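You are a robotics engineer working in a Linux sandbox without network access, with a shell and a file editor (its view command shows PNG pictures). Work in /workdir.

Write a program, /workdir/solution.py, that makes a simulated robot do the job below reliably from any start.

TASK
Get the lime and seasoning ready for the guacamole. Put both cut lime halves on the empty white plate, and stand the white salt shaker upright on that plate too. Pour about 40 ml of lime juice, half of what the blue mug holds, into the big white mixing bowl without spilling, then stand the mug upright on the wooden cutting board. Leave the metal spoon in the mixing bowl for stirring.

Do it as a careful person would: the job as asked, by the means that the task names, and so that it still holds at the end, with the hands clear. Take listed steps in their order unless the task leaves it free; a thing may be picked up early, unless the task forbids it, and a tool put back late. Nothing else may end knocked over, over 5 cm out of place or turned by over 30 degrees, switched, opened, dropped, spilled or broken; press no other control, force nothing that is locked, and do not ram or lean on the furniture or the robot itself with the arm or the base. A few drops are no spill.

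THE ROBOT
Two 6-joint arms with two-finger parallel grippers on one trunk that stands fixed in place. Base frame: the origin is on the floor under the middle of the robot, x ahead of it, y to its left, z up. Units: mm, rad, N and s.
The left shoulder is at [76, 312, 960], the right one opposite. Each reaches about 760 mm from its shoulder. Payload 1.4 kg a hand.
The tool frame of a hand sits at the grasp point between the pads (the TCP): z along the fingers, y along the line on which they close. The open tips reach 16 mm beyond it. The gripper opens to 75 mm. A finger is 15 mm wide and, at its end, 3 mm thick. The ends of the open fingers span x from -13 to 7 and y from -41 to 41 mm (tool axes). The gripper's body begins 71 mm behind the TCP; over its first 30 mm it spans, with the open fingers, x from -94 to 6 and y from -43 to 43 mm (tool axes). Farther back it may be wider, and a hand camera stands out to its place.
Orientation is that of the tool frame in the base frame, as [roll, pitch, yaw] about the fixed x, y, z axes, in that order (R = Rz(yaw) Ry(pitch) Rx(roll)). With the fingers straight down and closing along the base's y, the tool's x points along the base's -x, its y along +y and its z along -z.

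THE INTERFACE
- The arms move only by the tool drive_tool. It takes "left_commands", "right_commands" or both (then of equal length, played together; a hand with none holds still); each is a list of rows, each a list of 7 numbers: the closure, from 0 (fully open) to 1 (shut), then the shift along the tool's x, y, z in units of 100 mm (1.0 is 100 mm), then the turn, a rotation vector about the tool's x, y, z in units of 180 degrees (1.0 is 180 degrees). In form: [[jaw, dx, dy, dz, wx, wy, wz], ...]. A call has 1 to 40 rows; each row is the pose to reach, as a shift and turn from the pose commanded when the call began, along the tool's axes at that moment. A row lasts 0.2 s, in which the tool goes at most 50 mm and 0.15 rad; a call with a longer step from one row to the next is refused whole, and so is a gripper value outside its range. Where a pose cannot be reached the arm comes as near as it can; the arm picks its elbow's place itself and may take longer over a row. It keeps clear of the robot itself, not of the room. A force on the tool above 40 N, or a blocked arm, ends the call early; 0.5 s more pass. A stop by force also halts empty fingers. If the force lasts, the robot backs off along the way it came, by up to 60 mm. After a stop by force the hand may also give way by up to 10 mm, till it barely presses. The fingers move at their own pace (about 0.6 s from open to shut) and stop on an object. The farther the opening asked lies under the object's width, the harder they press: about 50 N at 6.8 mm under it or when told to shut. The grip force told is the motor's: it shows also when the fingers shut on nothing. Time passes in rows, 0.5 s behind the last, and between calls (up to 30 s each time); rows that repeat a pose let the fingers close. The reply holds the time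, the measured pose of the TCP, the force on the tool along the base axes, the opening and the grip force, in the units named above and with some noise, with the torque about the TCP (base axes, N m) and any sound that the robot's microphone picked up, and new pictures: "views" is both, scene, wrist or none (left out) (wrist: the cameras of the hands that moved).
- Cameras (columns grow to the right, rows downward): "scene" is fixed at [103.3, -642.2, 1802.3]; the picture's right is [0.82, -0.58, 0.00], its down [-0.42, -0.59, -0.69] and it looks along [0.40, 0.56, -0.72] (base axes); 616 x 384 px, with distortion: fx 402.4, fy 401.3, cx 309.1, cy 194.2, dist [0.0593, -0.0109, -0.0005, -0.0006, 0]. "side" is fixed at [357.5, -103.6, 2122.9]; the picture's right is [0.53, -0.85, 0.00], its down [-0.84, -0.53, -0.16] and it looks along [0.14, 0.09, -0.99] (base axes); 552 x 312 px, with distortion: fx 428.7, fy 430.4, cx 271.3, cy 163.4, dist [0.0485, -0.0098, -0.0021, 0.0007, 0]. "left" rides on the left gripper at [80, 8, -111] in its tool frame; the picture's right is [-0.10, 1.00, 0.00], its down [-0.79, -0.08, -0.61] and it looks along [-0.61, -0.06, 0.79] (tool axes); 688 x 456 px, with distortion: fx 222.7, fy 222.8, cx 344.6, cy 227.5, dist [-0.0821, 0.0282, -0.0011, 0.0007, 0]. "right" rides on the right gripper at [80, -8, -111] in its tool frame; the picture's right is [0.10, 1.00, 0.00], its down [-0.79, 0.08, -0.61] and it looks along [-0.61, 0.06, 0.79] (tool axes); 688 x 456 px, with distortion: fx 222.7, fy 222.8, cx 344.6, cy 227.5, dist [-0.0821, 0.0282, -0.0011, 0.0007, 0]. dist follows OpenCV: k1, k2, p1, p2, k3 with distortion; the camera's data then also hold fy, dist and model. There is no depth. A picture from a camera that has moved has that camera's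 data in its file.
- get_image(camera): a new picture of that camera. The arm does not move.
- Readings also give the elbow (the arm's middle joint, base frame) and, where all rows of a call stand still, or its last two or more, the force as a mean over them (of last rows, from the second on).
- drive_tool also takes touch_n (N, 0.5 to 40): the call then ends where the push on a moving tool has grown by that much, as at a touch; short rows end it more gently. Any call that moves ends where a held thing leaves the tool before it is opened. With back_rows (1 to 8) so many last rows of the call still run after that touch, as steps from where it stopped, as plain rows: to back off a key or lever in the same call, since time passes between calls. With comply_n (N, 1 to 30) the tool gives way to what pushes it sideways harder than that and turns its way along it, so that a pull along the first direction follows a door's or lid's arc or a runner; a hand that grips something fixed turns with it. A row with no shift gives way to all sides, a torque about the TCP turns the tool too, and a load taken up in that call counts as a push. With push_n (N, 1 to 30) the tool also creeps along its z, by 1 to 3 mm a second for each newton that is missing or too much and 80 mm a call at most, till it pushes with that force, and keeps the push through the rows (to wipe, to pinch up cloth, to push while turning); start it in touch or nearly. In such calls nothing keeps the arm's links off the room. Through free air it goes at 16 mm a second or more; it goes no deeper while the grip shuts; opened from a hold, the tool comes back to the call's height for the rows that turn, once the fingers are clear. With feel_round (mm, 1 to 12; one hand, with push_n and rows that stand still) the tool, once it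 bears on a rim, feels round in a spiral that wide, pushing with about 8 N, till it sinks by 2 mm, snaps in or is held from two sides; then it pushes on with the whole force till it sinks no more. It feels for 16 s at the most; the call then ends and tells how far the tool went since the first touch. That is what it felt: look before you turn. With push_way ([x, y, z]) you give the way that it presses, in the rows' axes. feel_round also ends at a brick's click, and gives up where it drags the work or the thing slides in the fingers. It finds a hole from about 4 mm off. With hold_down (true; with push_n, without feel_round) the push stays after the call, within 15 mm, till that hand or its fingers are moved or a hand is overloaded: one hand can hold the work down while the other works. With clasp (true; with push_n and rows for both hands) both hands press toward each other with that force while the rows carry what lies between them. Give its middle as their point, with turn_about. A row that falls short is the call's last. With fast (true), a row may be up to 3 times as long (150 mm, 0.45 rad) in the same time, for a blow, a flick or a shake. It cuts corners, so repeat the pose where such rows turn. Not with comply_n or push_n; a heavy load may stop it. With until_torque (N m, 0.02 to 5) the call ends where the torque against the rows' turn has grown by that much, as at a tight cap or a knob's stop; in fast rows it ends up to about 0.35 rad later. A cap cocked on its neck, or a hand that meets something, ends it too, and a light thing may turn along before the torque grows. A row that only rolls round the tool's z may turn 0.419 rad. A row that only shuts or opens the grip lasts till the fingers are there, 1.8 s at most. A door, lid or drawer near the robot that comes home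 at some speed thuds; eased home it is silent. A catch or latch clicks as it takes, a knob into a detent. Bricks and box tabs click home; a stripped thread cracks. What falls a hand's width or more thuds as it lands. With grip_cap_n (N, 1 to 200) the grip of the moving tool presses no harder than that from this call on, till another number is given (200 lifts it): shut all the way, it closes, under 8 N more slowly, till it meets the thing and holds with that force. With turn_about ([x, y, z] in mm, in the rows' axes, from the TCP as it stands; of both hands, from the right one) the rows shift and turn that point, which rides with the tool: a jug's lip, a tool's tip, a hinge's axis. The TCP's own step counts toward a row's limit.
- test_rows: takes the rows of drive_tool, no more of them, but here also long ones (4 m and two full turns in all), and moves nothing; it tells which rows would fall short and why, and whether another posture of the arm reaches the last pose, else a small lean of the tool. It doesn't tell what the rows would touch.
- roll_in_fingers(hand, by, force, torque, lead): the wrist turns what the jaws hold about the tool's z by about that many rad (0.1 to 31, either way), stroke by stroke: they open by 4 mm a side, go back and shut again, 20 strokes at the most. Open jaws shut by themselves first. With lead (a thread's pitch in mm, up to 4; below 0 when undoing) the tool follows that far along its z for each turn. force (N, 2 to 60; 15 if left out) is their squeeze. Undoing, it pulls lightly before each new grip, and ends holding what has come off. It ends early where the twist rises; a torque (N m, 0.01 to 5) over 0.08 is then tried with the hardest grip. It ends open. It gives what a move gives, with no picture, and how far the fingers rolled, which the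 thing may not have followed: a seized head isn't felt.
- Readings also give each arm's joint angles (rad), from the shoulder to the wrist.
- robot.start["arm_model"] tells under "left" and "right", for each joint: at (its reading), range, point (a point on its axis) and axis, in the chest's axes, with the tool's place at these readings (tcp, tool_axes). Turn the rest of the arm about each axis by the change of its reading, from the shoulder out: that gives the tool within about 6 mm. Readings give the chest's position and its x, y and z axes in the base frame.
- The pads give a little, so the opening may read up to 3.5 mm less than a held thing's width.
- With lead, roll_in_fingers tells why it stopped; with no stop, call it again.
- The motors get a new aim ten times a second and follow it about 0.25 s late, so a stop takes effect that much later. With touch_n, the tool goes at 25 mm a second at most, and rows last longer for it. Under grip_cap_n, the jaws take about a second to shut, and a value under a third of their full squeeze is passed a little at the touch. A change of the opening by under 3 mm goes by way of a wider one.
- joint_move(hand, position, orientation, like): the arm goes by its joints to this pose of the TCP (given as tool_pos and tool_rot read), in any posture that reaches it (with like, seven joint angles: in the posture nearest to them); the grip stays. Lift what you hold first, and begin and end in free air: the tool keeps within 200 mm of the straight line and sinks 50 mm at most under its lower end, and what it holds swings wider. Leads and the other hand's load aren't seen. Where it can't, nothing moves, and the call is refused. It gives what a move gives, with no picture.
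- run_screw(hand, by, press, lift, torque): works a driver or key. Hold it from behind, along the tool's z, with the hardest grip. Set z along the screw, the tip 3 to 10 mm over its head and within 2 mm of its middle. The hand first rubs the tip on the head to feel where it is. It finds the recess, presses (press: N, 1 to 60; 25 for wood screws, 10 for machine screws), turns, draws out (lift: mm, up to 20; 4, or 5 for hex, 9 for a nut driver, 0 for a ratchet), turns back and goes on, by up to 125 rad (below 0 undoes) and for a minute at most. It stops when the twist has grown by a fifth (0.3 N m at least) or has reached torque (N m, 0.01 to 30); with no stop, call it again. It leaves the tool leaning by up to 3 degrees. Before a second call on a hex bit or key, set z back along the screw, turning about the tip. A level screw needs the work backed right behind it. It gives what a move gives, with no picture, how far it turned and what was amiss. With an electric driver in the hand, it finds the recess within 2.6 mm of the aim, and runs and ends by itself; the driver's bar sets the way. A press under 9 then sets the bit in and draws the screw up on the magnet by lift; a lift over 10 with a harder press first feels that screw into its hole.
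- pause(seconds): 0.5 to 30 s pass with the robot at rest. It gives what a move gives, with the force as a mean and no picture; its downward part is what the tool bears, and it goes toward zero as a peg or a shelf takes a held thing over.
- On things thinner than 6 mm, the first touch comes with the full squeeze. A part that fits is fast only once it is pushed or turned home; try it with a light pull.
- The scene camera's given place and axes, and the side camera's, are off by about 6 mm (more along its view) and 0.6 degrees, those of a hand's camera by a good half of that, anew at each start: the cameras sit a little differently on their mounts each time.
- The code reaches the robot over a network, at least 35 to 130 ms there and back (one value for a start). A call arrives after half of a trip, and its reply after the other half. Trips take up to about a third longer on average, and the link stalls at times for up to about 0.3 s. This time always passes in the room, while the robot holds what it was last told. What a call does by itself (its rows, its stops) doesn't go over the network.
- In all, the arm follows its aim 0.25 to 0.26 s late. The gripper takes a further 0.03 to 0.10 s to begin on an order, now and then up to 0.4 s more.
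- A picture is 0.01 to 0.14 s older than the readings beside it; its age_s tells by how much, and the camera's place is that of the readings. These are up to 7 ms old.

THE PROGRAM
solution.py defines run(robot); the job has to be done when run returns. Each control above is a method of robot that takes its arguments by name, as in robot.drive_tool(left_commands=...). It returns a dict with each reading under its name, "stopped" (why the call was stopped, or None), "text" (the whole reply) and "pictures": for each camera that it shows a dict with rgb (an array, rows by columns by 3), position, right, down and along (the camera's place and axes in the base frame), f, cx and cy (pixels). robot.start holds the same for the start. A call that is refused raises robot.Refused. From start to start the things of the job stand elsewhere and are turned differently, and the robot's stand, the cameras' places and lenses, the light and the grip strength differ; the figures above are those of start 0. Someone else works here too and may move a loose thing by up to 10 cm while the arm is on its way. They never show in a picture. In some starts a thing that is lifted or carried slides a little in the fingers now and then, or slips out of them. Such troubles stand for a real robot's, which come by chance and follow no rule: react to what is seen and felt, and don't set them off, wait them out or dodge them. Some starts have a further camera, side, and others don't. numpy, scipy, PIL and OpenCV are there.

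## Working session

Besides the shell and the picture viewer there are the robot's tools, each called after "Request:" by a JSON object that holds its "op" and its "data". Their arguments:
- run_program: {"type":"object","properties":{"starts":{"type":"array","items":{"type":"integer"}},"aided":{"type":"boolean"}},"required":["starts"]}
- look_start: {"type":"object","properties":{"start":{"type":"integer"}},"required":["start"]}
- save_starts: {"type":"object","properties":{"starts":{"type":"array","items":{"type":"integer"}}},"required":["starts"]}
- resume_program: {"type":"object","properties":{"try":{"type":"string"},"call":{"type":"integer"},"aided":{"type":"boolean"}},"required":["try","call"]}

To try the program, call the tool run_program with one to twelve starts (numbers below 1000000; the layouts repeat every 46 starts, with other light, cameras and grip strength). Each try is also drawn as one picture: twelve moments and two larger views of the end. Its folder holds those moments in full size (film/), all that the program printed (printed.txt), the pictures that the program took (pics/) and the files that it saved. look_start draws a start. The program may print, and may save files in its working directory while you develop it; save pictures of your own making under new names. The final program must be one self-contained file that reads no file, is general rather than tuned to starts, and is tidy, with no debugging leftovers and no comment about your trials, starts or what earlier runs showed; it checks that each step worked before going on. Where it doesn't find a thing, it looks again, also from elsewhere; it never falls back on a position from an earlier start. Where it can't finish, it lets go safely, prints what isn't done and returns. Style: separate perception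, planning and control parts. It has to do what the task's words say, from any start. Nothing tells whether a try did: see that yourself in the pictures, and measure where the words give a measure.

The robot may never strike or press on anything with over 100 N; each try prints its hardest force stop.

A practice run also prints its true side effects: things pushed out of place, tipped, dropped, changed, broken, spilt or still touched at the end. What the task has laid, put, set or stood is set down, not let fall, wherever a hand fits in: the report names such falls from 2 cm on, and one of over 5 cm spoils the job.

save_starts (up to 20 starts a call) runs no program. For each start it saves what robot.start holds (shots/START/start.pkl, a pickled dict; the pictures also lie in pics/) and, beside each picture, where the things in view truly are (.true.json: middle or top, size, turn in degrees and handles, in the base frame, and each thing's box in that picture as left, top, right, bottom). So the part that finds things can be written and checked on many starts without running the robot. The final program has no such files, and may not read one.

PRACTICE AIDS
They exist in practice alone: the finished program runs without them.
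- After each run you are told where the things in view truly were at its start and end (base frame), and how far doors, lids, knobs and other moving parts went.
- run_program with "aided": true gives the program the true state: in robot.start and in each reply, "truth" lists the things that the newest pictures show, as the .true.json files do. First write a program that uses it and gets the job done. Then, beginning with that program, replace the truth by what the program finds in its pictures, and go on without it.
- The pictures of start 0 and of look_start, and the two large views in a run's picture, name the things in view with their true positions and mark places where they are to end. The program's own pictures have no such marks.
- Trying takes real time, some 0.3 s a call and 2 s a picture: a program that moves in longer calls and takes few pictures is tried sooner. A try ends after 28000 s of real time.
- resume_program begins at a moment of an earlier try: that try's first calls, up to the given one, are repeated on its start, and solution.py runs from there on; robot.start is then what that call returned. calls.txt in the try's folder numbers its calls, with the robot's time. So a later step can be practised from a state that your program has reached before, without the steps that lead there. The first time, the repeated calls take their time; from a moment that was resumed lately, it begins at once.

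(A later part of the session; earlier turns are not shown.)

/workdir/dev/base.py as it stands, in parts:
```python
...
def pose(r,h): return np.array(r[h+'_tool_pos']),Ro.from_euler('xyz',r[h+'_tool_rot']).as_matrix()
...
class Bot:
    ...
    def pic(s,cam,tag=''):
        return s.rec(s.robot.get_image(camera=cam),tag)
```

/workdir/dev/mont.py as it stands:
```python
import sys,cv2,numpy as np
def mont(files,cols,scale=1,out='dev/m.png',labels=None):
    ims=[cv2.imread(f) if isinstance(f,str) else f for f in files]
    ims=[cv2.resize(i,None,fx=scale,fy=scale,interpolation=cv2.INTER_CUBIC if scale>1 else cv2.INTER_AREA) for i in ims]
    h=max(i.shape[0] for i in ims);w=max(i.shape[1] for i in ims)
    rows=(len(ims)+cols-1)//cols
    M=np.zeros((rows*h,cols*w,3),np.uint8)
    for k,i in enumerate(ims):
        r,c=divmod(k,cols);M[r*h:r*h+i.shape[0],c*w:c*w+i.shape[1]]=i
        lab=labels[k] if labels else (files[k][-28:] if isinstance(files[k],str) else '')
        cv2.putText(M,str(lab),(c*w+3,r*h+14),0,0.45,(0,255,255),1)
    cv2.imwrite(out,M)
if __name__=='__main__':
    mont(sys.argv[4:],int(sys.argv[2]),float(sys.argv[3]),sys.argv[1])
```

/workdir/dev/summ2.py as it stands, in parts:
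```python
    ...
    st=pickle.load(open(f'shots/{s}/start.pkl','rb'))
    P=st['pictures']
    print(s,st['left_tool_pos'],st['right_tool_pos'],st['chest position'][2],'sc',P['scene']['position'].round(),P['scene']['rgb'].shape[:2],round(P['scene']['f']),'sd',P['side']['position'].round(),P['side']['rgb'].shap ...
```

Request:
{"op": "run_program", "data": {"starts": [0], "aided": true}}

```text
start 0: the program ran to its end; ended at 47 s after 22 calls; force stops 0; side effects: none; picture: runs/004_start0/film.png
truly, at the start (base frame, mm): lime half middle [618.0, -184.0, 948.0], turned -180.0 degrees; side plate top [637.0, -434.0, 921.0], turned -87.0 degrees; lime half middle [554.0, -178.0, 948.0], turned -140.0 degrees; salt shaker middle [752.0, -193.0, 980.0], turned -82.0 degrees; mug middle [480.0, -12.0, 982.0], turned 75.0 degrees; mixing bowl middle [710.0, -10.0, 983.0], turned 180.0 degrees; cutting board top [624.0, -40.0, 935.0], turned 180.0 degrees; spoon middle [612.0, 166.0, 944.0], turned 176.0 degrees; red onion middle [430.0, 600.0, 948.0], turned 180.0 degrees; dishwasher start button middle [412.0, 10.0, 825.0], slid to -0.0 (shut 0.0, open 2.0); side plate middle [637.0, -434.0, 925.0], turned -87.0 degrees; cilantro bunch middle [429.0, 747.0, 953.0], turned 180.0 degrees; dishwasher power button middle [412.0, 70.0, 825.0], slid to -0.0 (shut 0.0, open 2.0); dishwasher door middle [443.0, -178.0, 524.0], turned to -0.0 degrees (shut 0.0, open 88.0); cutlery drawer middle [517.0, 565.0, 752.0], slid to 0.0 (shut 0.0, open 360.0); cutting board middle [624.0, -40.0, 925.0], turned -179.0 degrees
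truly, at the end (base frame, mm): lime half middle [618.0, -184.0, 948.0], turned -180.0 degrees; side plate top [637.0, -434.0, 921.0], turned -87.0 degrees; lime half middle [554.0, -178.0, 948.0], turned -140.0 degrees; salt shaker middle [752.0, -193.0, 980.0], turned -82.0 degrees; mug middle [480.0, -12.0, 982.0], turned 75.0 degrees; mixing bowl middle [710.0, -10.0, 983.0], turned 180.0 degrees; cutting board top [624.0, -40.0, 935.0], turned 180.0 degrees; spoon middle [612.0, 166.0, 944.0], turned 176.0 degrees; side plate middle [637.0, -434.0, 925.0], turned -87.0 degrees; cutting board middle [624.0, -40.0, 925.0], turned -179.0 degrees; whole lime middle [812.0, -510.0, 941.0], turned -180.0 degrees; kettle switch middle [807.0, 188.0, 953.0], turned to 0.0 degrees (shut 0.0, open 14.0); honey bottle middle [870.0, -72.0, 981.0], turned 55.0 degrees; kettle lid middle [917.0, 186.0, 1110.0], turned to -0.0 degrees (shut 0.0, open 82.0); electric kettle middle [899.0, 155.0, 1025.0], turned -120.0 degrees; lid middle [870.0, -72.0, 925.0], turned 55.0 degrees
truly, parts that move: dishwasher start button slides from 0 (shut) to 2 (open) mm: -0 at the start, -0 to -0 on the way, -0 at the end; dishwasher power button slides from 0 (shut) to 2 (open) mm: -0 at the start, -0 to -0 on the way, -0 at the end; dishwasher door turns from 0 (shut) to 88 (open) degrees: -0 at the start, -0 to -0 on the way, -0 at the end; cutlery drawer slides from 0 (shut) to 360 (open) mm: 0 at the start, 0 to 0 on the way, 0 at the end; kettle switch turns from 0 (shut) to 14 (open) degrees: 0 at the start, 0 to 0 on the way, 0 at the end; kettle lid turns from 0 (shut) to 82 (open) degrees: -0 at the start, -0 to -0 on the way, -0 at the end
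-0.0, 0.1, 960.1]
chest axes: [[1.0, 0.0, 0.0], [0.0, 1.0, 0.0], [0.0, 0.0, 1.0]]
[{'name': 'lime half', 'centre': [618.0, -184.0, 948.0], 'size': [51.0, 51.0, 27.0], 'yaw': -180.0, 'tilt': 0, 'foot_top_z': [935.0, 962.0]}, {'name': 'side plate', 'top': [637.0, -434.0, 921.0], 'size': [117.0, 117.0], 'yaw': -87.0}, {'name': 'lime half', 'centre': [554.0, -178.0, 948.0], 'size': [51.0, 51.0, 27.0], 'yaw': -140.0, 'tilt': 0, 'foot_top_z': [935.0, 962.0]}, {'name': 'salt shaker', 'centre': [752.0, -193.0, 980.0], 'size': [40.0, 40.0, 91.0], 'yaw': -82.0, 'tilt': 0, 'foot_top_z': [935.0, 1026.0]}, {'name': 'mug', 'centre': [480.0, -12.0, 982.0], 'size': [116.0, 78.0, 95.0], 'yaw': 75.0, 'tilt': 0, 'foot_top_z': [935.0, 1030.0], 'handles': [[494.0, 40.0, 990.0]]}, {'name': 'mixing bowl', 'centre': [710.0, -10.0, 983.0], 'size': [220.0, 220.0, 96.0], 'yaw': 180.0, 'tilt': 0, 'foot_top_z': [935.0, 1031.0]}, {'name': 'cutting board', 'top': [624.0, -40.0, 935.0], 'size': [340.0, 480.0], 'yaw': 180.0}, {'name': 'spoon', 'centre': [612.0, 166.0, 944.0], 'size': [189.0, 39.0, 18.0], 'yaw': 176.0, 'tilt': 0, 'foot_top_z': [935.0, 953.0], 'handles': [[638.0, 164.0, 943.0]]}, {'name': 'side plate', 'centre': [637.0, -434.0, 925.0], 'size': [200.0, 197.0, 20.0], 'yaw': -87.0, 'tilt': 0, 'foot_top_z': [915.0, 935.0]}, {'name': 'cutting board', 'centre': [624.0, -40.0, 925.0], 'size': [377.0, 515.0, 20.0], 'yaw': -179.0, 'tilt': 0, 'foot_top_z': [915.0, 935.0]}, {'name': 'whole lime', 'centre': [812.0, -510.0, 941.0], 'size': [54.0, 54.0, 52.0], 'yaw': -180.0, 'tilt': 0, 'foot_top_z': [915.0, 967.0]}, {'name': 'kettle switch', 'centre': [807.0, 188.0, 953.0], 'handles': [[802.0, 188.0, 957.0]], 'moves': 'turns', 'axis': [0.0, -1.0, 0.0], 'pivot': [846.0, 188.0, 953.0], 'now': 0.0, 'shut_open':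 [0.0, 14.0]}, {'name': 'honey bottle', 'centre': [870.0, -72.0, 981.0], 'size': [72.0, 46.0, 126.0], 'yaw': 55.0, 'tilt': 180, 'foot_top_z': [918.0, 1044.0]}, {'name': 'kettle lid', 'centre': [917.0, 186.0, 1110.0], 'handles': [[923.0, 197.0, 1133.0]], 'moves': 'turns', 'axis': [0.87, -0.5, 0.0], 'pivot': [892.0, 142.0, 1110.0], 'now': -0.0, 'shut_open': [0.0, 82.0]}, {'name': 'electric kettle', 'centre': [899.0, 155.0, 1025.0], 'size': [233.0, 156.0, 188.0], 'yaw': -120.0, 'tilt': 0, 'foot_top_z': [931.0, 1119.0], 'handles': [[852.0, 74.0, 1056.0]]}, {'name': 'lid', 'centre': [870.0, -72.0, 925.0], 'size': [42.0, 42.0, 20.0], 'yaw': 55.0, 'tilt': 180, 'foot_top_z': [915.0, 935.0]}]
```

```bash
cd /workdir; ls runs/004_start0 runs/004_start0/pics | head -70; grep -v "^\[{" runs/004_start0/printed.txt | cut -c1-220
```

```text
runs/004_start0:
calls.txt
film
film.png
log.pkl
pics
printed.txt
solution.py

runs/004_start0/pics:
000_left.json
000_left.png
000_right.json
000_right.png
000_scene.json
000_scene.png
000_side.json
000_side.png
005_right.json
005_right.png
005_scene.json
005_scene.png
006_left.json
006_left.png
006_scene.json
006_scene.png
007_left.json
007_left.png
009_left.json
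009_left.png
012_left.json
012_left.png
015_left.json
015_left.png
019_right.json
019_right.png
019_scene.json
019_scene.png
020_right.json
020_right.png
021_right.json
021_right.png
022_right.json
022_right.png
024_right.json
024_right.png
025_left.json
025_left.png
028_left.json
028_left.png
028_scene.json
028_scene.png
 t=1.6 right at [ 298.8 -298.4  976.1] err [-1.2  1.6 -3.9] [0.2  0.43 0.24] F [-0.8, -0.2, -2.8] T [0.05, -0.06, 0.05] w 74.8 g 0.1 stop None
 t=3.6 right at [ 377.7 -249.5 1114.1] err [-2.3  0.5 -5.9] [-0.41  1.53  0.26] F [1.0, -1.1, -2.1] T [-0.03, 0.04, 0.06] w 74.8 g 0.1 stop None
 t=5.8 left at [ 328.6  330.1 1121.4] err [-1.4  0.1  1.4] [ 0.07  0.18 -0.32] F [0.6, 1.5, -0.1] T [-0.01, -0.03, -0.07] w 75.1 g 0.0 stop None
a t=8.2 right at [ 398.9  -45.5 1148.6] err [-1.1 -5.5 -1.4] [-0.46  0.53 -0.54] F [-1.4, -1.6, -2.4] T [0.0, 0.08, -0.06] w 74.8 g 0.2 stop None
b t=11.0 left at [ 329.6  131.1 1154.6] err [-0.4  1.1  4.6] [-0.12 -0.33  0.66] F [-1.6, 0.9, -1.9] T [-0.03, -0.03, 0.05] w 75.1 g 0.1 stop None
c t=12.6 left at [ 261.    60.3 1151.8] err [1.  0.3 1.8] [ 0.49 -0.18  0.03] F [-0.6, 0.1, -0.5] T [0.01, -0.05, 0.05] w 75.1 g 0.1 stop None
 t=14.6 right at [ 399.5  -44.6 1150.5] err [-0.5 -4.6  0.5] [-0.23  0.35 -0.45] F [-1.4, -1.7, -1.5] T [-0.06, 0.03, -0.03] w 0.0 g 35.7 stop None
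 t=18.5 right at [ 400.1  -38.8 1147.3] err [ 0.1  1.2 -2.7] [-0.75  0.17  0.38] F [2.6, 2.2, 2.6] T [-0.04, 0.06, -0.02] w 75.2 g 0.1 stop None
 t=24.7 right at [ 401.1  -40.  1147.3] err [ 1.1  0.  -2.7] [ 0.    0.46 -0.06] F [2.1, 1.9, 3.3] T [-0.03, 0.07, -0.01] w 75.2 g 0.1 stop None
 t=28.6 right at [ 398.5  -40.1 1150.6] err [-1.5 -0.1  0.6] [-0.21 -0.56  0.31] F [-2.2, -1.0, -3.2] T [-0.02, -0.06, -0.04] w 75.2 g 0.1 stop None
 t=31.6 left at [ 329.7  326.9 1119.1] err [-0.3 -3.1 -0.9] [-0.38 -0.11 -0.29] F [-1.5, -0.9, -3.1] T [0.0, -0.06, -0.01] w 75.1 g 0.0 stop None
mug t=33.2 right at [ 496.6  -19.3 1104.2] err [-3.4  0.7  4.2] [ 0.25 -0.42 -0.32] F [-3.1, -1.9, -3.1] T [-0.01, -0.04, -0.05] w 75.2 g 0.1 stop None
mug t=34.4 right at [ 516.7   -2.9 1082.3] err [-3.3 -2.9  2.3] [-0.16  0.13 -0.03] F [-4.8, -3.8, -3.7] T [0.01, 0.01, 0.06] w 75.2 g 0.0 stop None
lime t=36.6 right at [ 561.2 -177.8 1055.4] err [ 1.2  2.2 -4.6] [-0.25  0.75  0.06] F [4.5, 1.3, 0.5] T [0.0, 0.0, -0.02] w 75.2 g 0.1 stop None
salt t=38.2 right at [ 655.8 -198.6 1060.9] err [-4.2  1.4  0.9] [-0.09  0.3   0.21] F [-6.3, -0.5, -1.9] T [0.01, 0.07, -0.01] w 75.2 g 0.1 stop None
plate t=40.6 right at [ 601.9 -417.3 1053.6] err [ 1.9  2.7 -6.4] [ 0.3   0.52 -0.15] F [0.2, 0.2, -2.4] T [-0.02, -0.06, -0.04] w 75.2 g 0.0 stop None
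spoon t=43.6 left at [ 587.9  182.4 1060.7] err [-2.1  2.4  0.7] [-0.03  0.12  0.2 ] F [-9.6, 1.4, -3.8] T [0.0, 0.02, 0.03] w 75.1 g 0.1 stop None
 t=45.0 left at [ 590.7  180.1 1117.3] err [  0.7   0.1 -12.7] [0.56 1.49 0.31] F [-2.0, 1.4, -3.6] T [0.03, -0.02, -0.05] w 75.1 g 0.1 stop None
bowl t=46.8 left at [ 637.7   51.3 1134.1] err [-2.3  1.3  4.1] [-0.22 -0.28  0.43] F [-6.2, 3.3, -3.3] T [-0.05, 0.0, -0.01] w 75.1 g 0.1 stop None
t: 46.8
left_tool_pos: [637.7, 51.3, 1134.1]
left_tool_rot: [-3.135, 1.315, 2.754]
left_force: [-6.2, 3.3, -3.3]
left_torque: [-0.05, 0.0, -0.01]
left_width: 75.1
left_gripper_force: 0.1
left_joint angles: [0.41, 0.567, 0.0, 1.025, 0.236, 1.585, 0.005]
left_elbow: [208.1, 236.4, 1183.5]
right_tool_pos: [601.9, -417.5, 1054.5]
right_tool_rot: [3.136, 0.951, 2.925]
right_force: [-0.2, -0.2, -1.6]
right_torque: [0.0, -0.05, -0.02]
right_width: 75.2
right_gripper_force: 0.1
right_joint angles: [-0.215, 0.449, 0.0, 1.236, 0.506, 1.566, 0.002]
right_elbow: [190.9, -327.0, 1197.0]
left joints allow a turn about the tool's z of: [1.92, -1.92]
chest position: [-0.0, 0.1, 960.1]
chest axes: [[1.0, 0.0, 0.0], [0.0, 1.0, 0.0], [0.0, 0.0, 1.0]]
```

```bash
cd /workdir; P=runs/004_start0/pics; python3 dev/mont.py dev/m.png 2 1.3 $P/007_left.png $P/009_left.png $P/012_left.png $P/015_left.png;  python3 dev/mont.py dev/m2.png 2 1.3 $P/020_right.png $P/021_right.png $P/022_right.png $P/024_right.png $P/025_left.png $P/028_left.png
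```

```text
(no output)
```

View /workdir/dev/m.png

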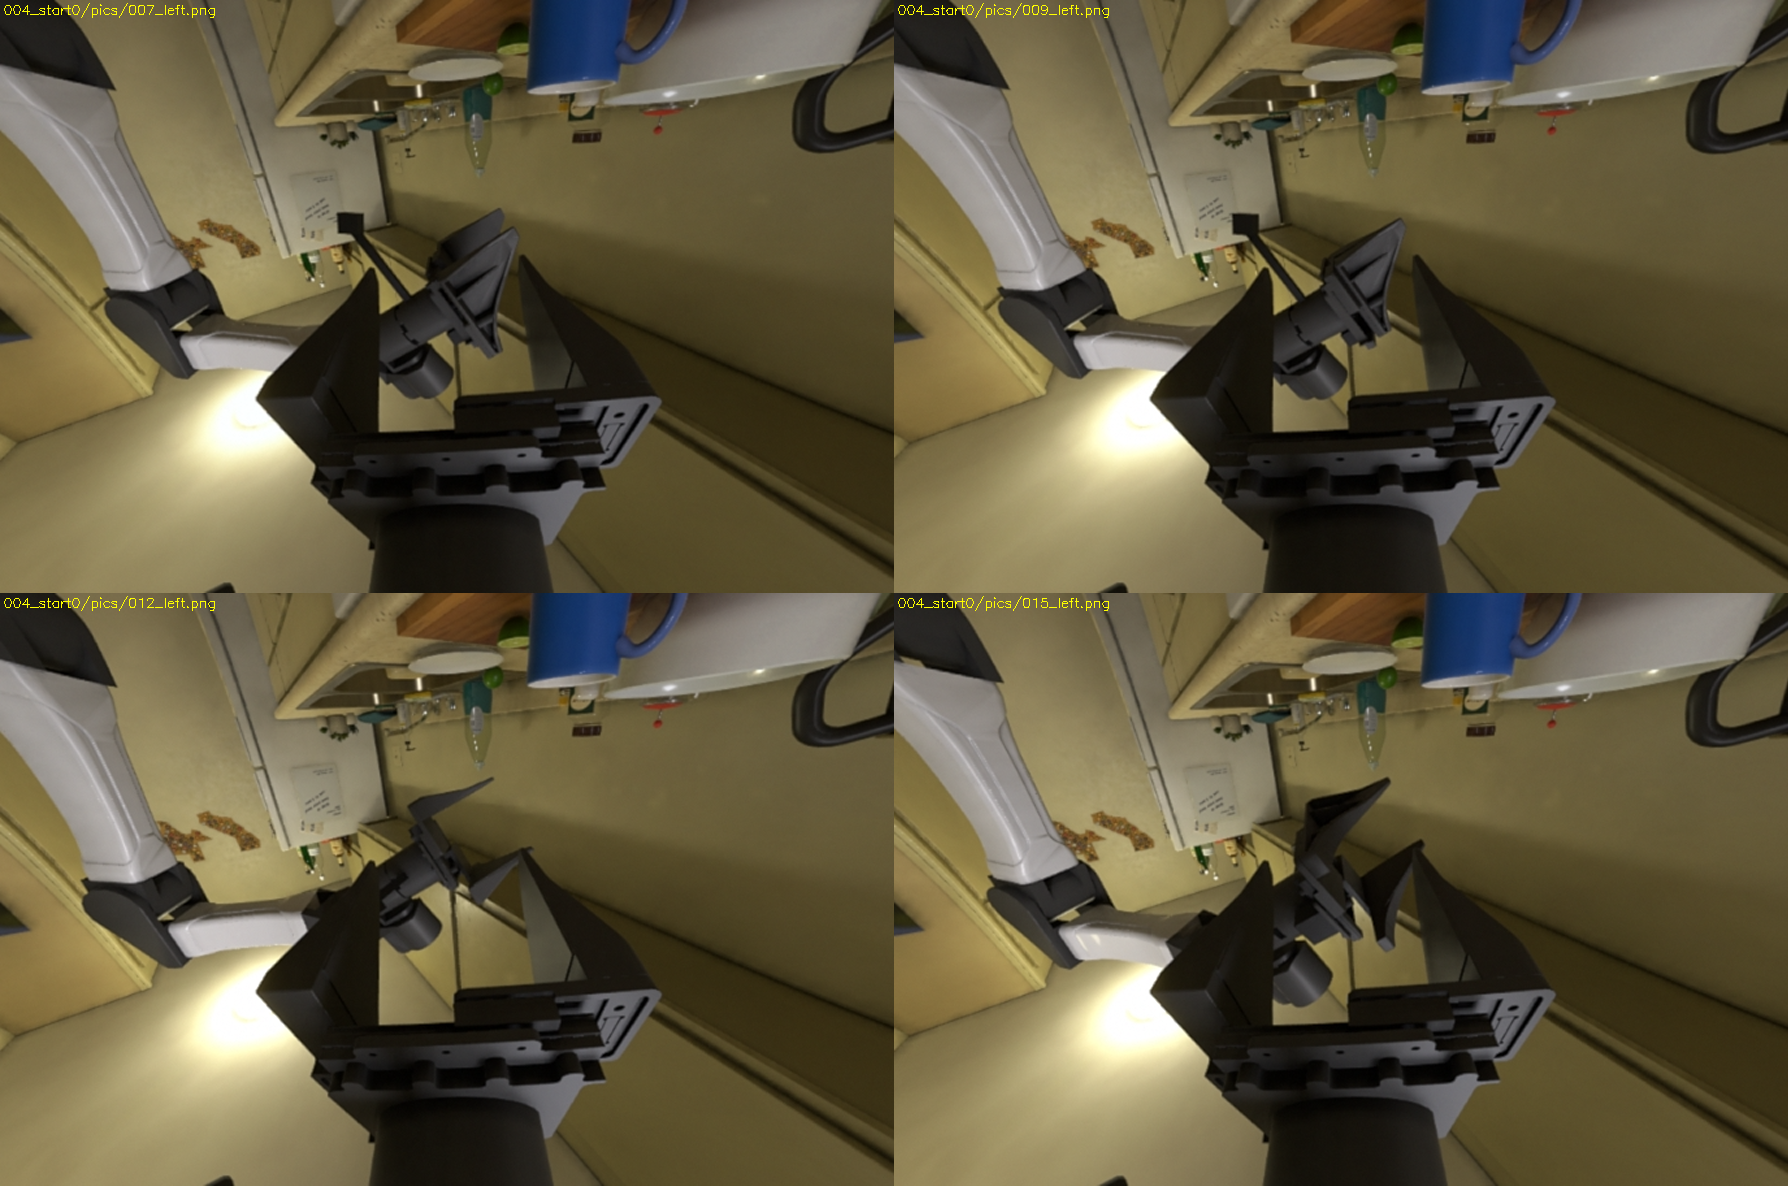

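View /workdir/dev/m2.png

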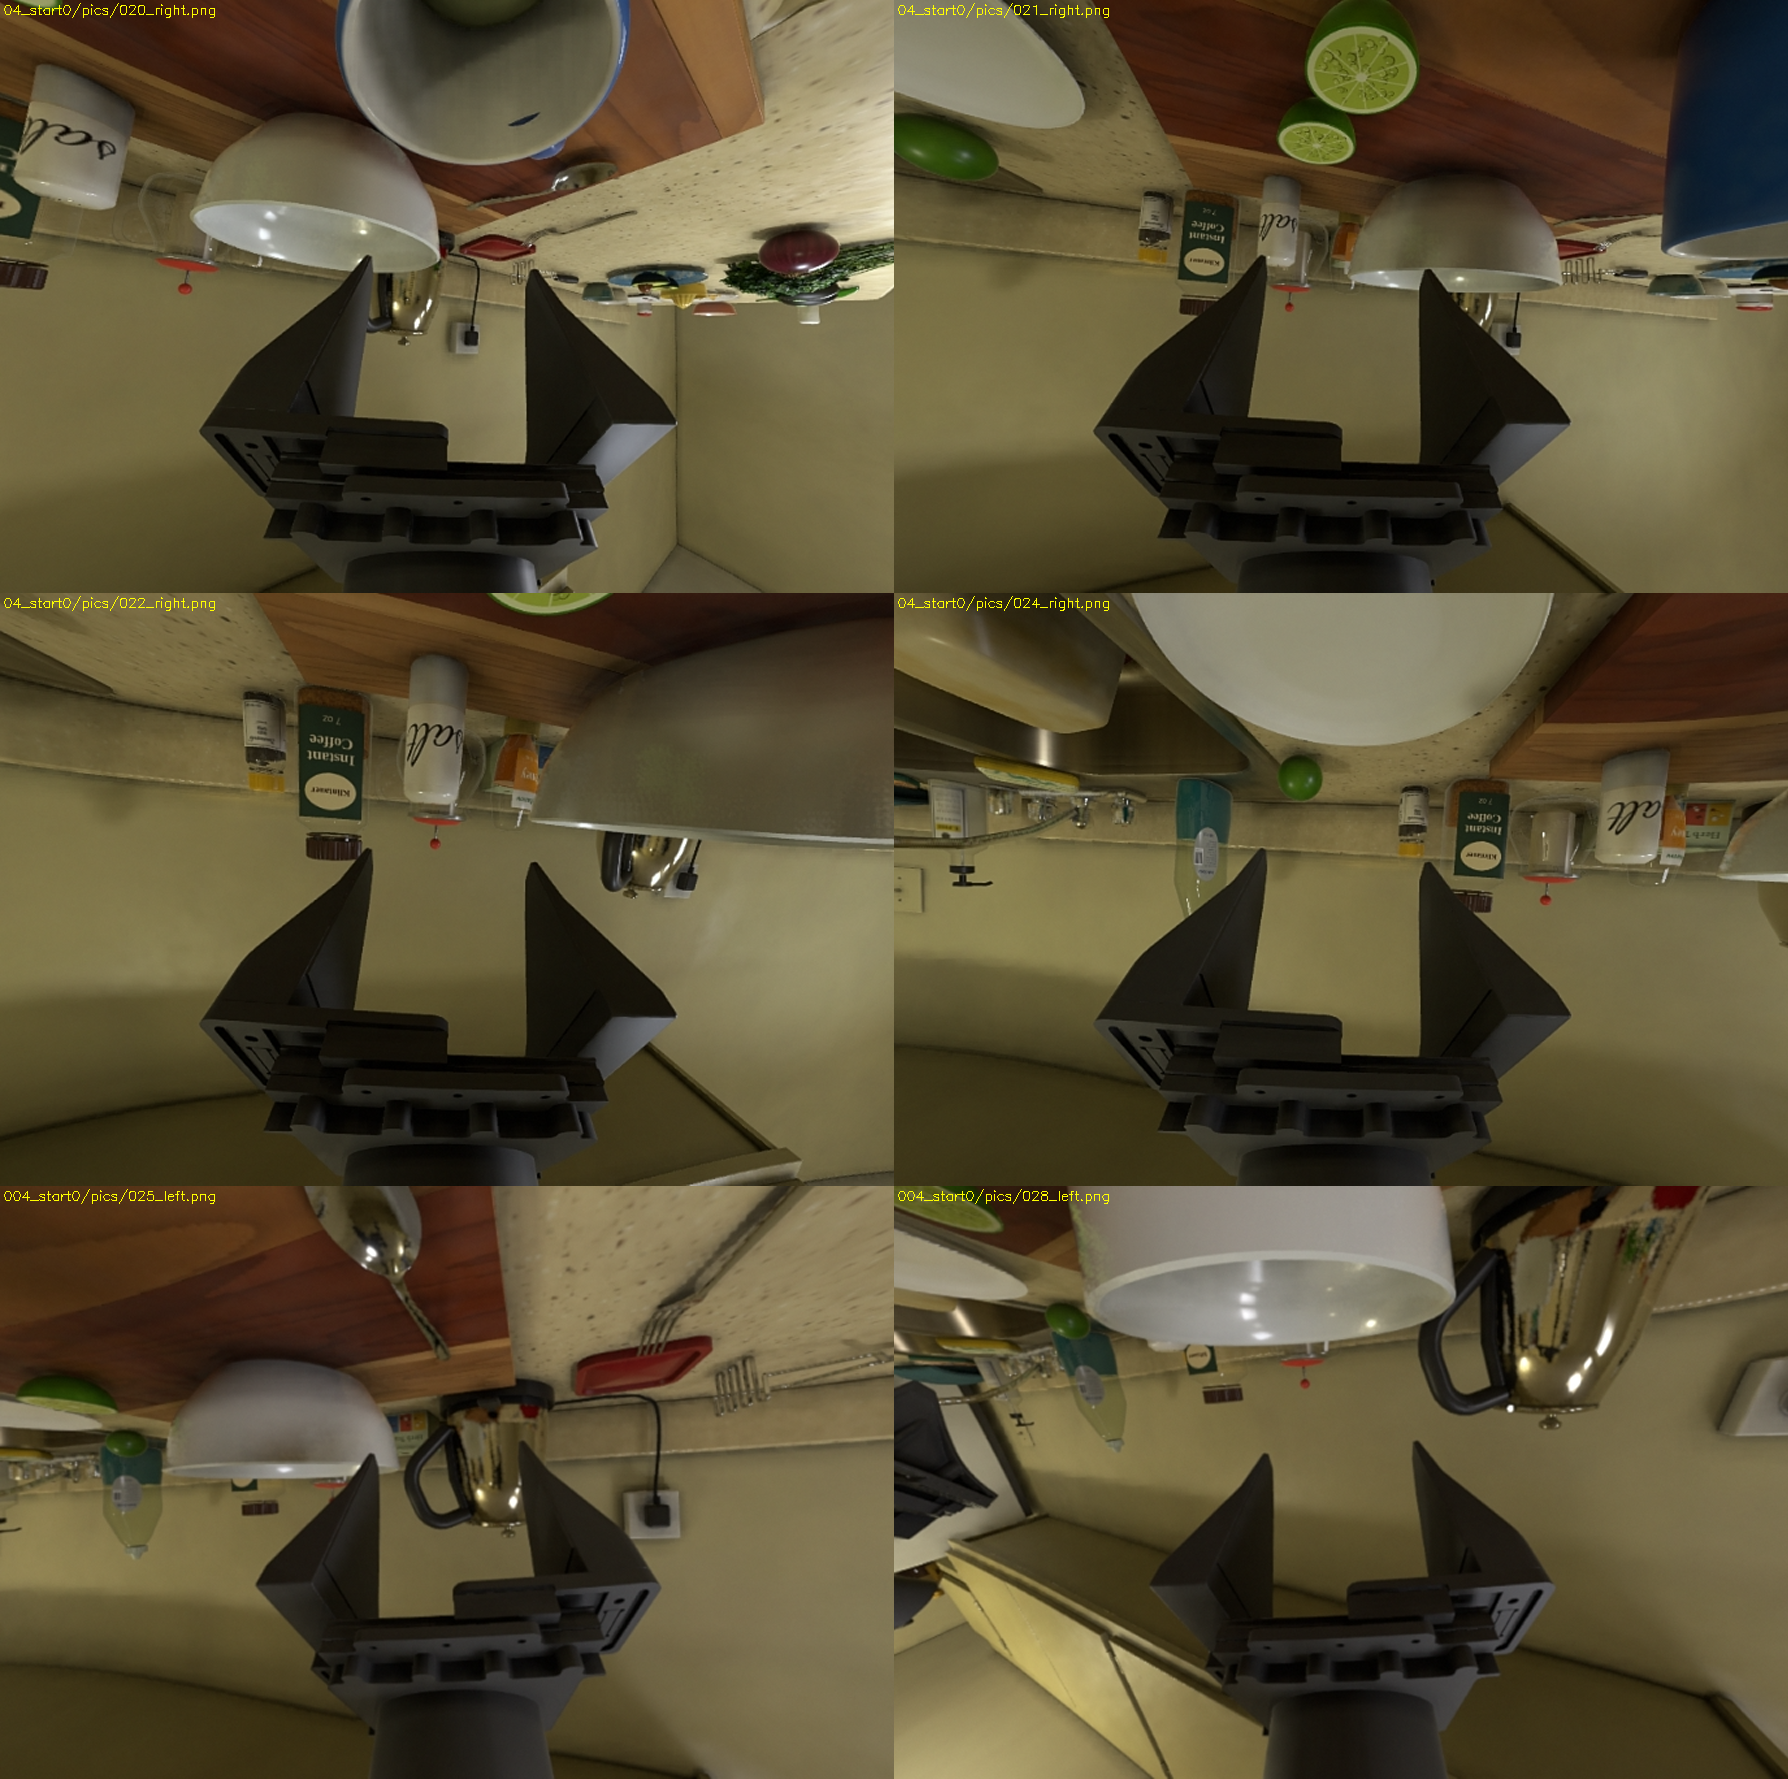

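```bash
cd /workdir; cat > dev/cam.py <<'E'
import numpy as np,cv2,pickle,json
from base import *
class Cam:
    def __init__(s,pic):
        s.p=np.array(pic['position'],float)
        U,_,V=np.linalg.svd(np.c_[pic['right'],pic['down'],pic['along']]);s.R=U@V
        s.f=np.array([pic['f'],pic.get('fy',pic['f'])]);s.c=np.array([pic['cx'],pic['cy']]);s.d=np.array(pic.get('dist',[0]*5),float)
        s.rgb=pic['rgb'];s.bgr=np.ascontiguousarray(s.rgb[...,::-1])
    def proj(s,P):
        c=(np.asarray(P,float)-s.p)@s.R;x=c[...,0]/c[...,2];y=c[...,1]/c[...,2];r=x*x+y*y
        k1,k2,p1,p2,k3=s.d;g=1+r*(k1+r*(k2+r*k3))
        return np.stack([x*g+2*p1*x*y+p2*(r+2*x*x),y*g+p1*(r+2*y*y)+2*p2*x*y],-1)*s.f+s.c
    def ray(s,uv):
        K=np.array([[s.f[0],0,s.c[0]],[0,s.f[1],s.c[1]],[0,0,1]])
        n=cv2.undistortPointsIter(np.asarray(uv,float).reshape(-1,1,2),K,s.d,None,None,(3,50,1e-9)).reshape(-1,2)
        return np.c_[n,np.ones(len(n))]@s.R.T
    def onz(s,uv,z):
        d=s.ray(uv);return s.p+d*((z-s.p[2])/d[:,2:])
def truth(s):
    T={}
    import glob
    for f in glob.glob(f'/workdir/shots/{s}/pics/*.true.json'):
        for t in json.load(open(f))['things']:
            if 'centre' in t:T[(t['name'],tuple(t['centre']))]=t
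    o={}
    for (n,c),t in sorted(T.items()):o.setdefault(n,[]).append(t)
    return o
def start(s): return pickle.load(open(f'/workdir/shots/{s}/start.pkl','rb'))
def ortho(cam,x0,x1,y0,y1,z,res=1.):
    X,Y=np.meshgrid(np.arange(x1,x0,-res),np.arange(y1,y0,-res),indexing='ij')
    uv=cam.proj(np.stack([X,Y,X*0+z],-1)).astype(np.float32)
    return cv2.remap(cam.bgr,uv[...,0],uv[...,1],cv2.INTER_CUBIC)
E
cd dev; cat > o1.py <<'E'
from cam import *
ims=[]
for s in range(60):
    c=Cam(start(s)['pictures']['side']);b=np.array(truth(s)['mixing bowl'][0]['centre'])-[710,-10,0]
    ims.append(ortho(c,300+b[0],1050+b[0],-650+b[1],500+b[1],935))
M=np.median(ims,0).astype(np.uint8)
for x in range(300,1050,50):cv2.line(M,(0,1050-x),(12,1050-x),(0,255,255));cv2.putText(M,str(x),(14,1054-x),0,.4,(0,255,255))
for y in range(-650,500,50):cv2.line(M,(500-y,0),(500-y,12),(0,255,255));cv2.putText(M,str(y),(485-y,24),0,.4,(0,255,255))
for s in range(46):
    T=truth(s);b=np.array(T['mixing bowl'][0]['centre'])-[710,-10,0]
    for n,col in(('mug',(255,128,0)),('salt shaker',(255,255,255)),('side plate',(0,0,255)),('spoon',(0,255,0))):
        p=np.array(T[n][0]['centre'])-b;cv2.circle(M,(int(500-p[1]),int(1050-p[0])),2,col,-1)
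cv2.imwrite('m.png',cv2.resize(M,None,fx=1.3,fy=1.3))
L=pickle.load(open('../runs/004_start0/log.pkl','rb'))
from mont import mont
o=[]
for tag,r,cmd in L:
    if 'left' in r.get('pictures',{}) and 12<r['t']<25:
        c=Cam(r['pictures']['left']);p,R=pose(r,'right');k=5
        im=cv2.resize(c.bgr,None,fx=k,fy=k,interpolation=cv2.INTER_CUBIC);im=(255*(im/255.)**.6).astype(np.uint8)
        for P in [[0,0,0],[0,41,16],[0,-41,16],[80,-8,-111],[-44,0,-166],[-94,43,-71],[-94,-43,-71],[6,43,-71],[6,-43,-71]]:
            u=(c.proj(p+R@P)+.5)*k;cv2.circle(im,(int(u[0]),int(u[1])),4,(0,0,255),-1)
        o.append(im[140*k:320*k,240*k:420*k])
mont([o[0],o[2]],2,1,'m2.png')
E
python3 o1.py
```

```text
Traceback (most recent call last):
  File "/workdir/dev/o1.py", line 18, in <module>
    if 'left' in r.get('pictures',{}) and 12<r['t']<25:
                                             ~^^^^^
KeyError: 't'
```

View /workdir/dev/m.png

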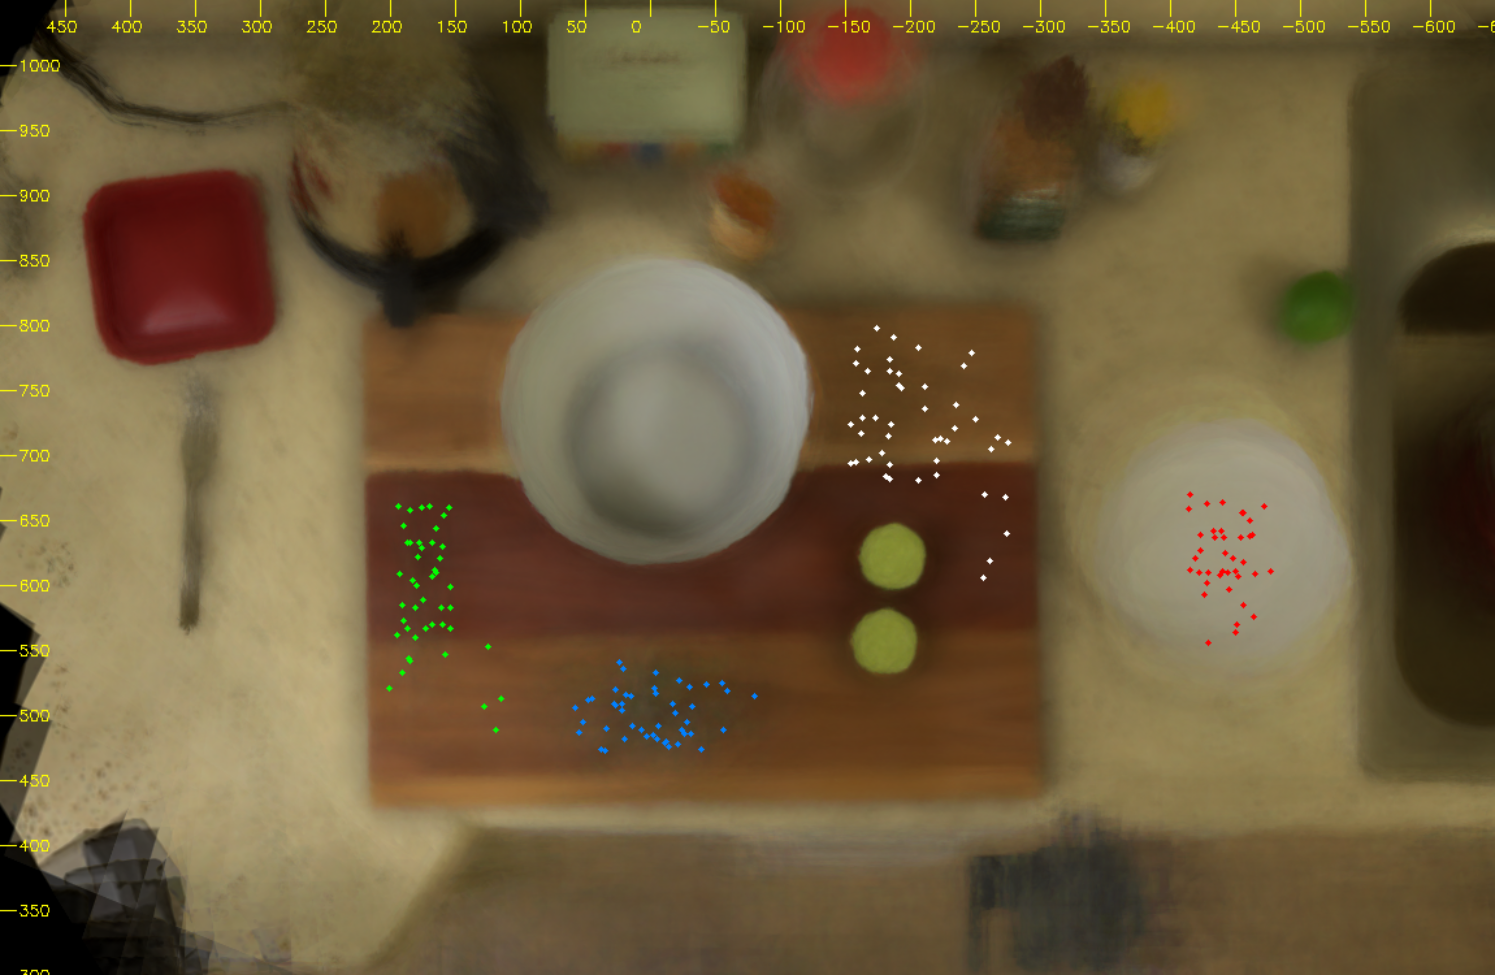

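View /workdir/dev/m2.png

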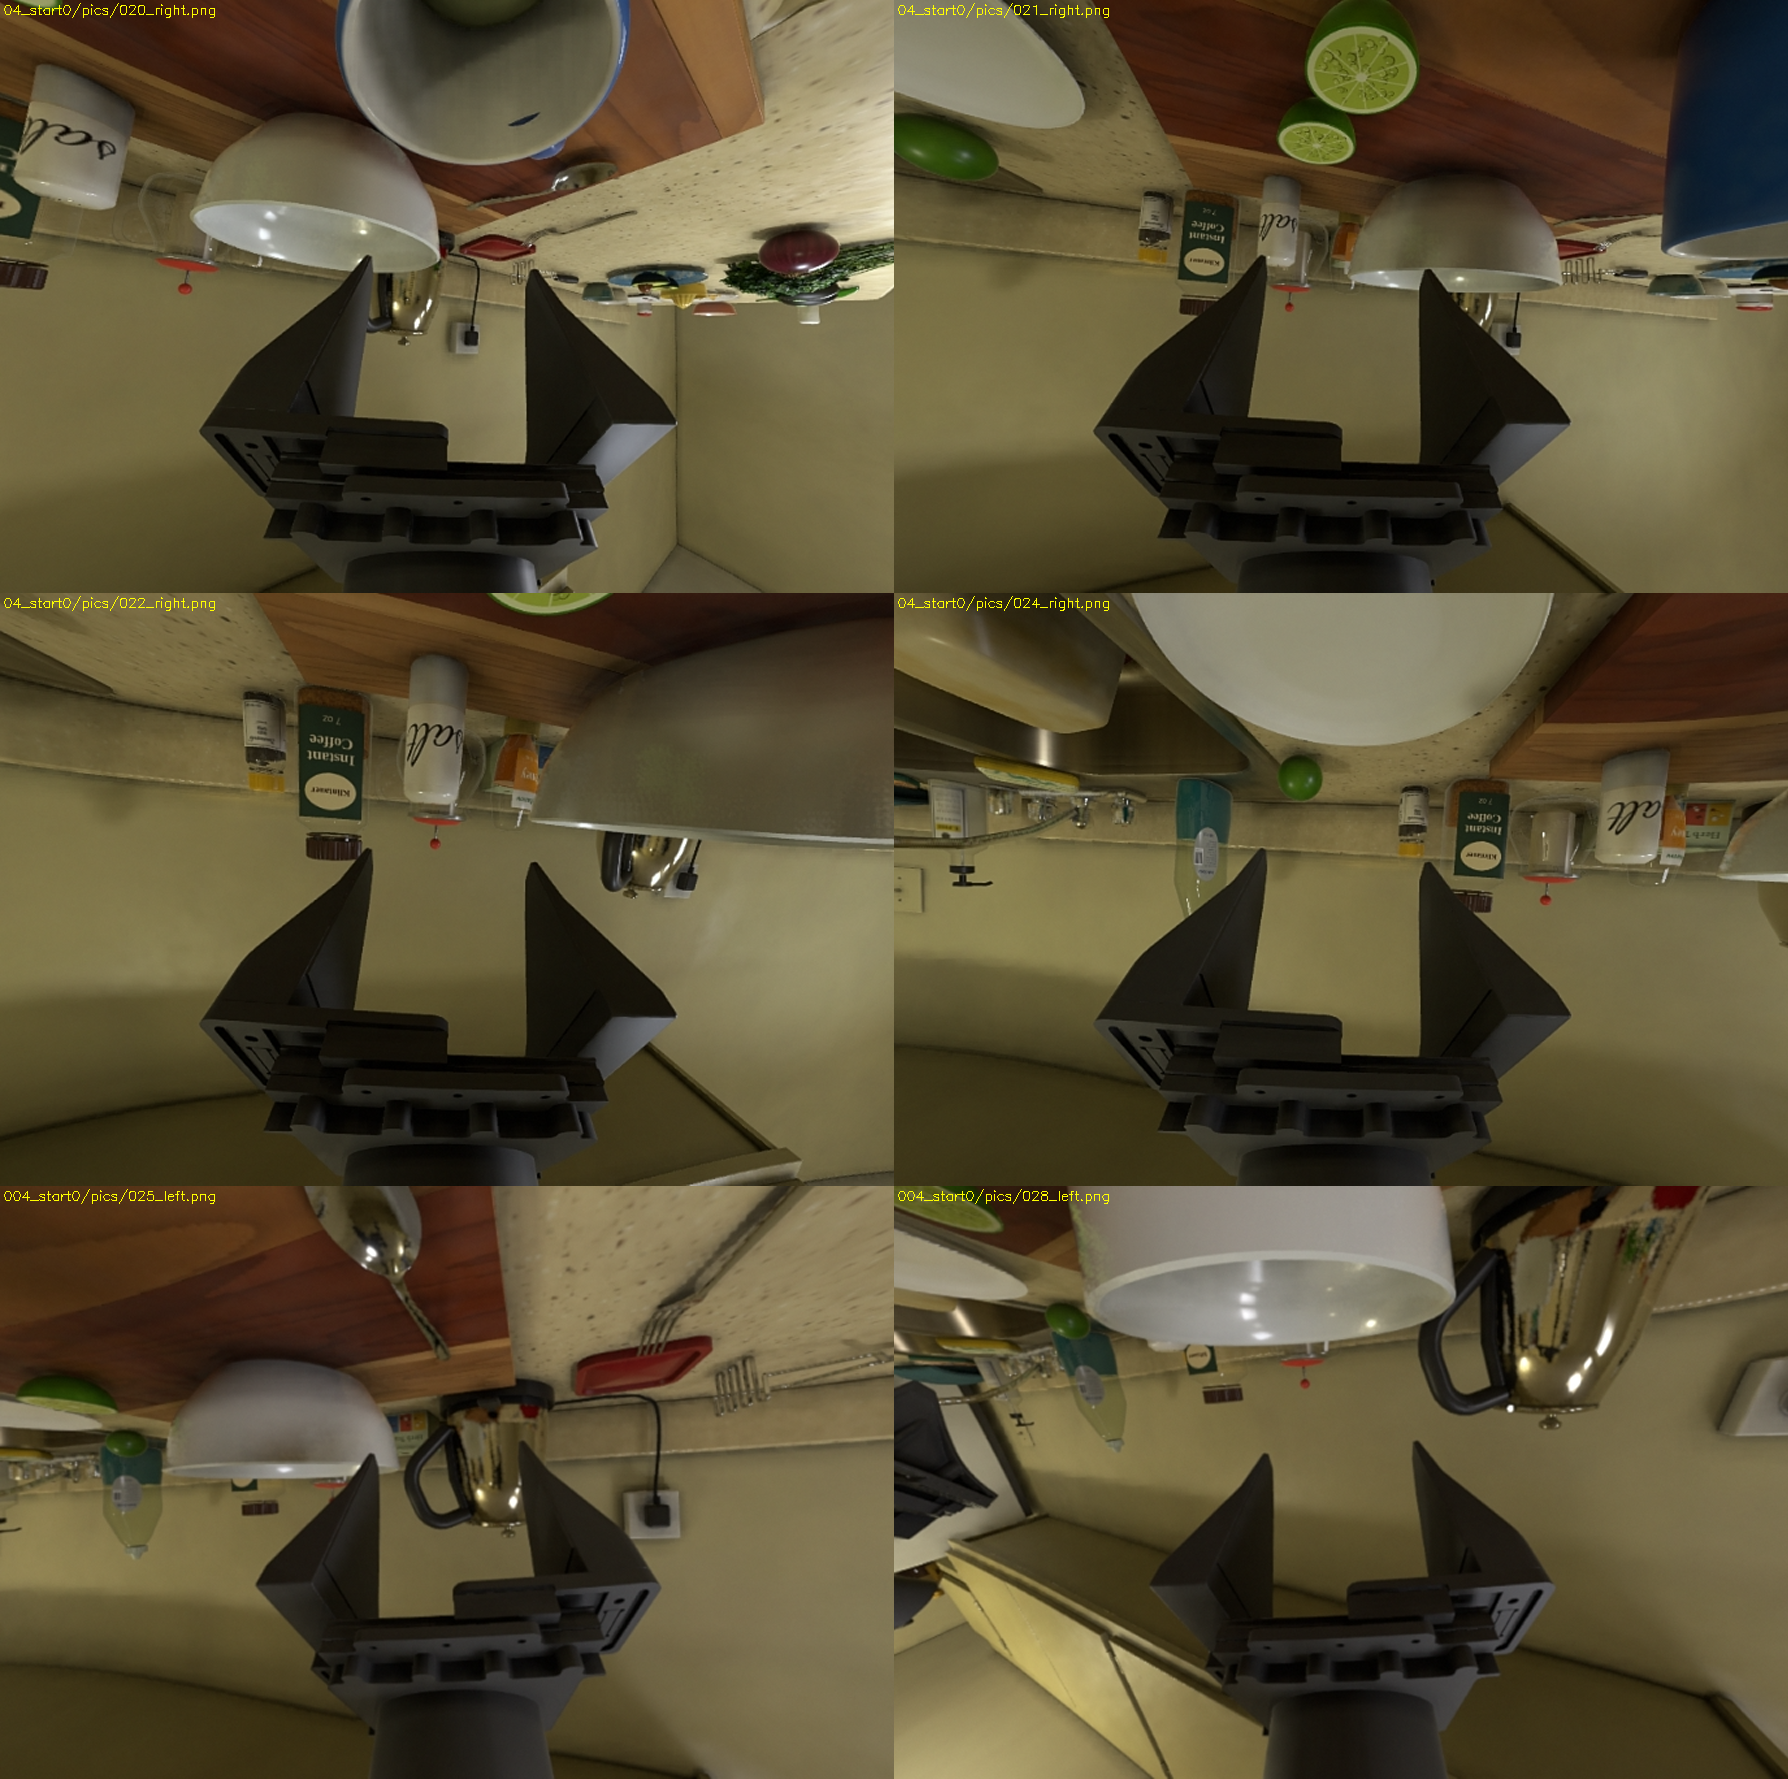

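```bash
cd /workdir/dev; cat > o1.py <<'E'
from cam import *
L=pickle.load(open('../runs/004_start0/log.pkl','rb'))
from mont import mont
o=[]
for tag,r,cmd in L:
    if 't' in r:last=r
    else: print(r.keys(),r['text'][:300])
    if 'left' in r.get('pictures',{}) and 12<last['t']<25:
        c=Cam(r['pictures']['left']);p,R=pose(last,'right');k=5
        im=cv2.resize(c.bgr,None,fx=k,fy=k,interpolation=cv2.INTER_CUBIC);im=(255*(im/255.)**.6).astype(np.uint8)
        for P in [[0,0,0],[0,41,16],[0,-41,16],[80,-8,-111],[-44,0,-166],[-94,43,-71],[-94,-43,-71],[6,43,-71],[6,-43,-71]]:
            u=(c.proj(p+R@P)+.5)*k;cv2.circle(im,(int(u[0]),int(u[1])),4,(0,0,255),-1)
        o.append(im[140*k:320*k,240*k:420*k])
mont([o[0],o[2]],2,.85,'m2.png')
E
python3 o1.py
```

```text
dict_keys(['stopped', 'text', 'taken', 'truth', 'pictures']) taken
dict_keys(['stopped', 'text', 'taken', 'truth', 'pictures']) taken
dict_keys(['stopped', 'text', 'taken', 'truth', 'pictures']) taken
```

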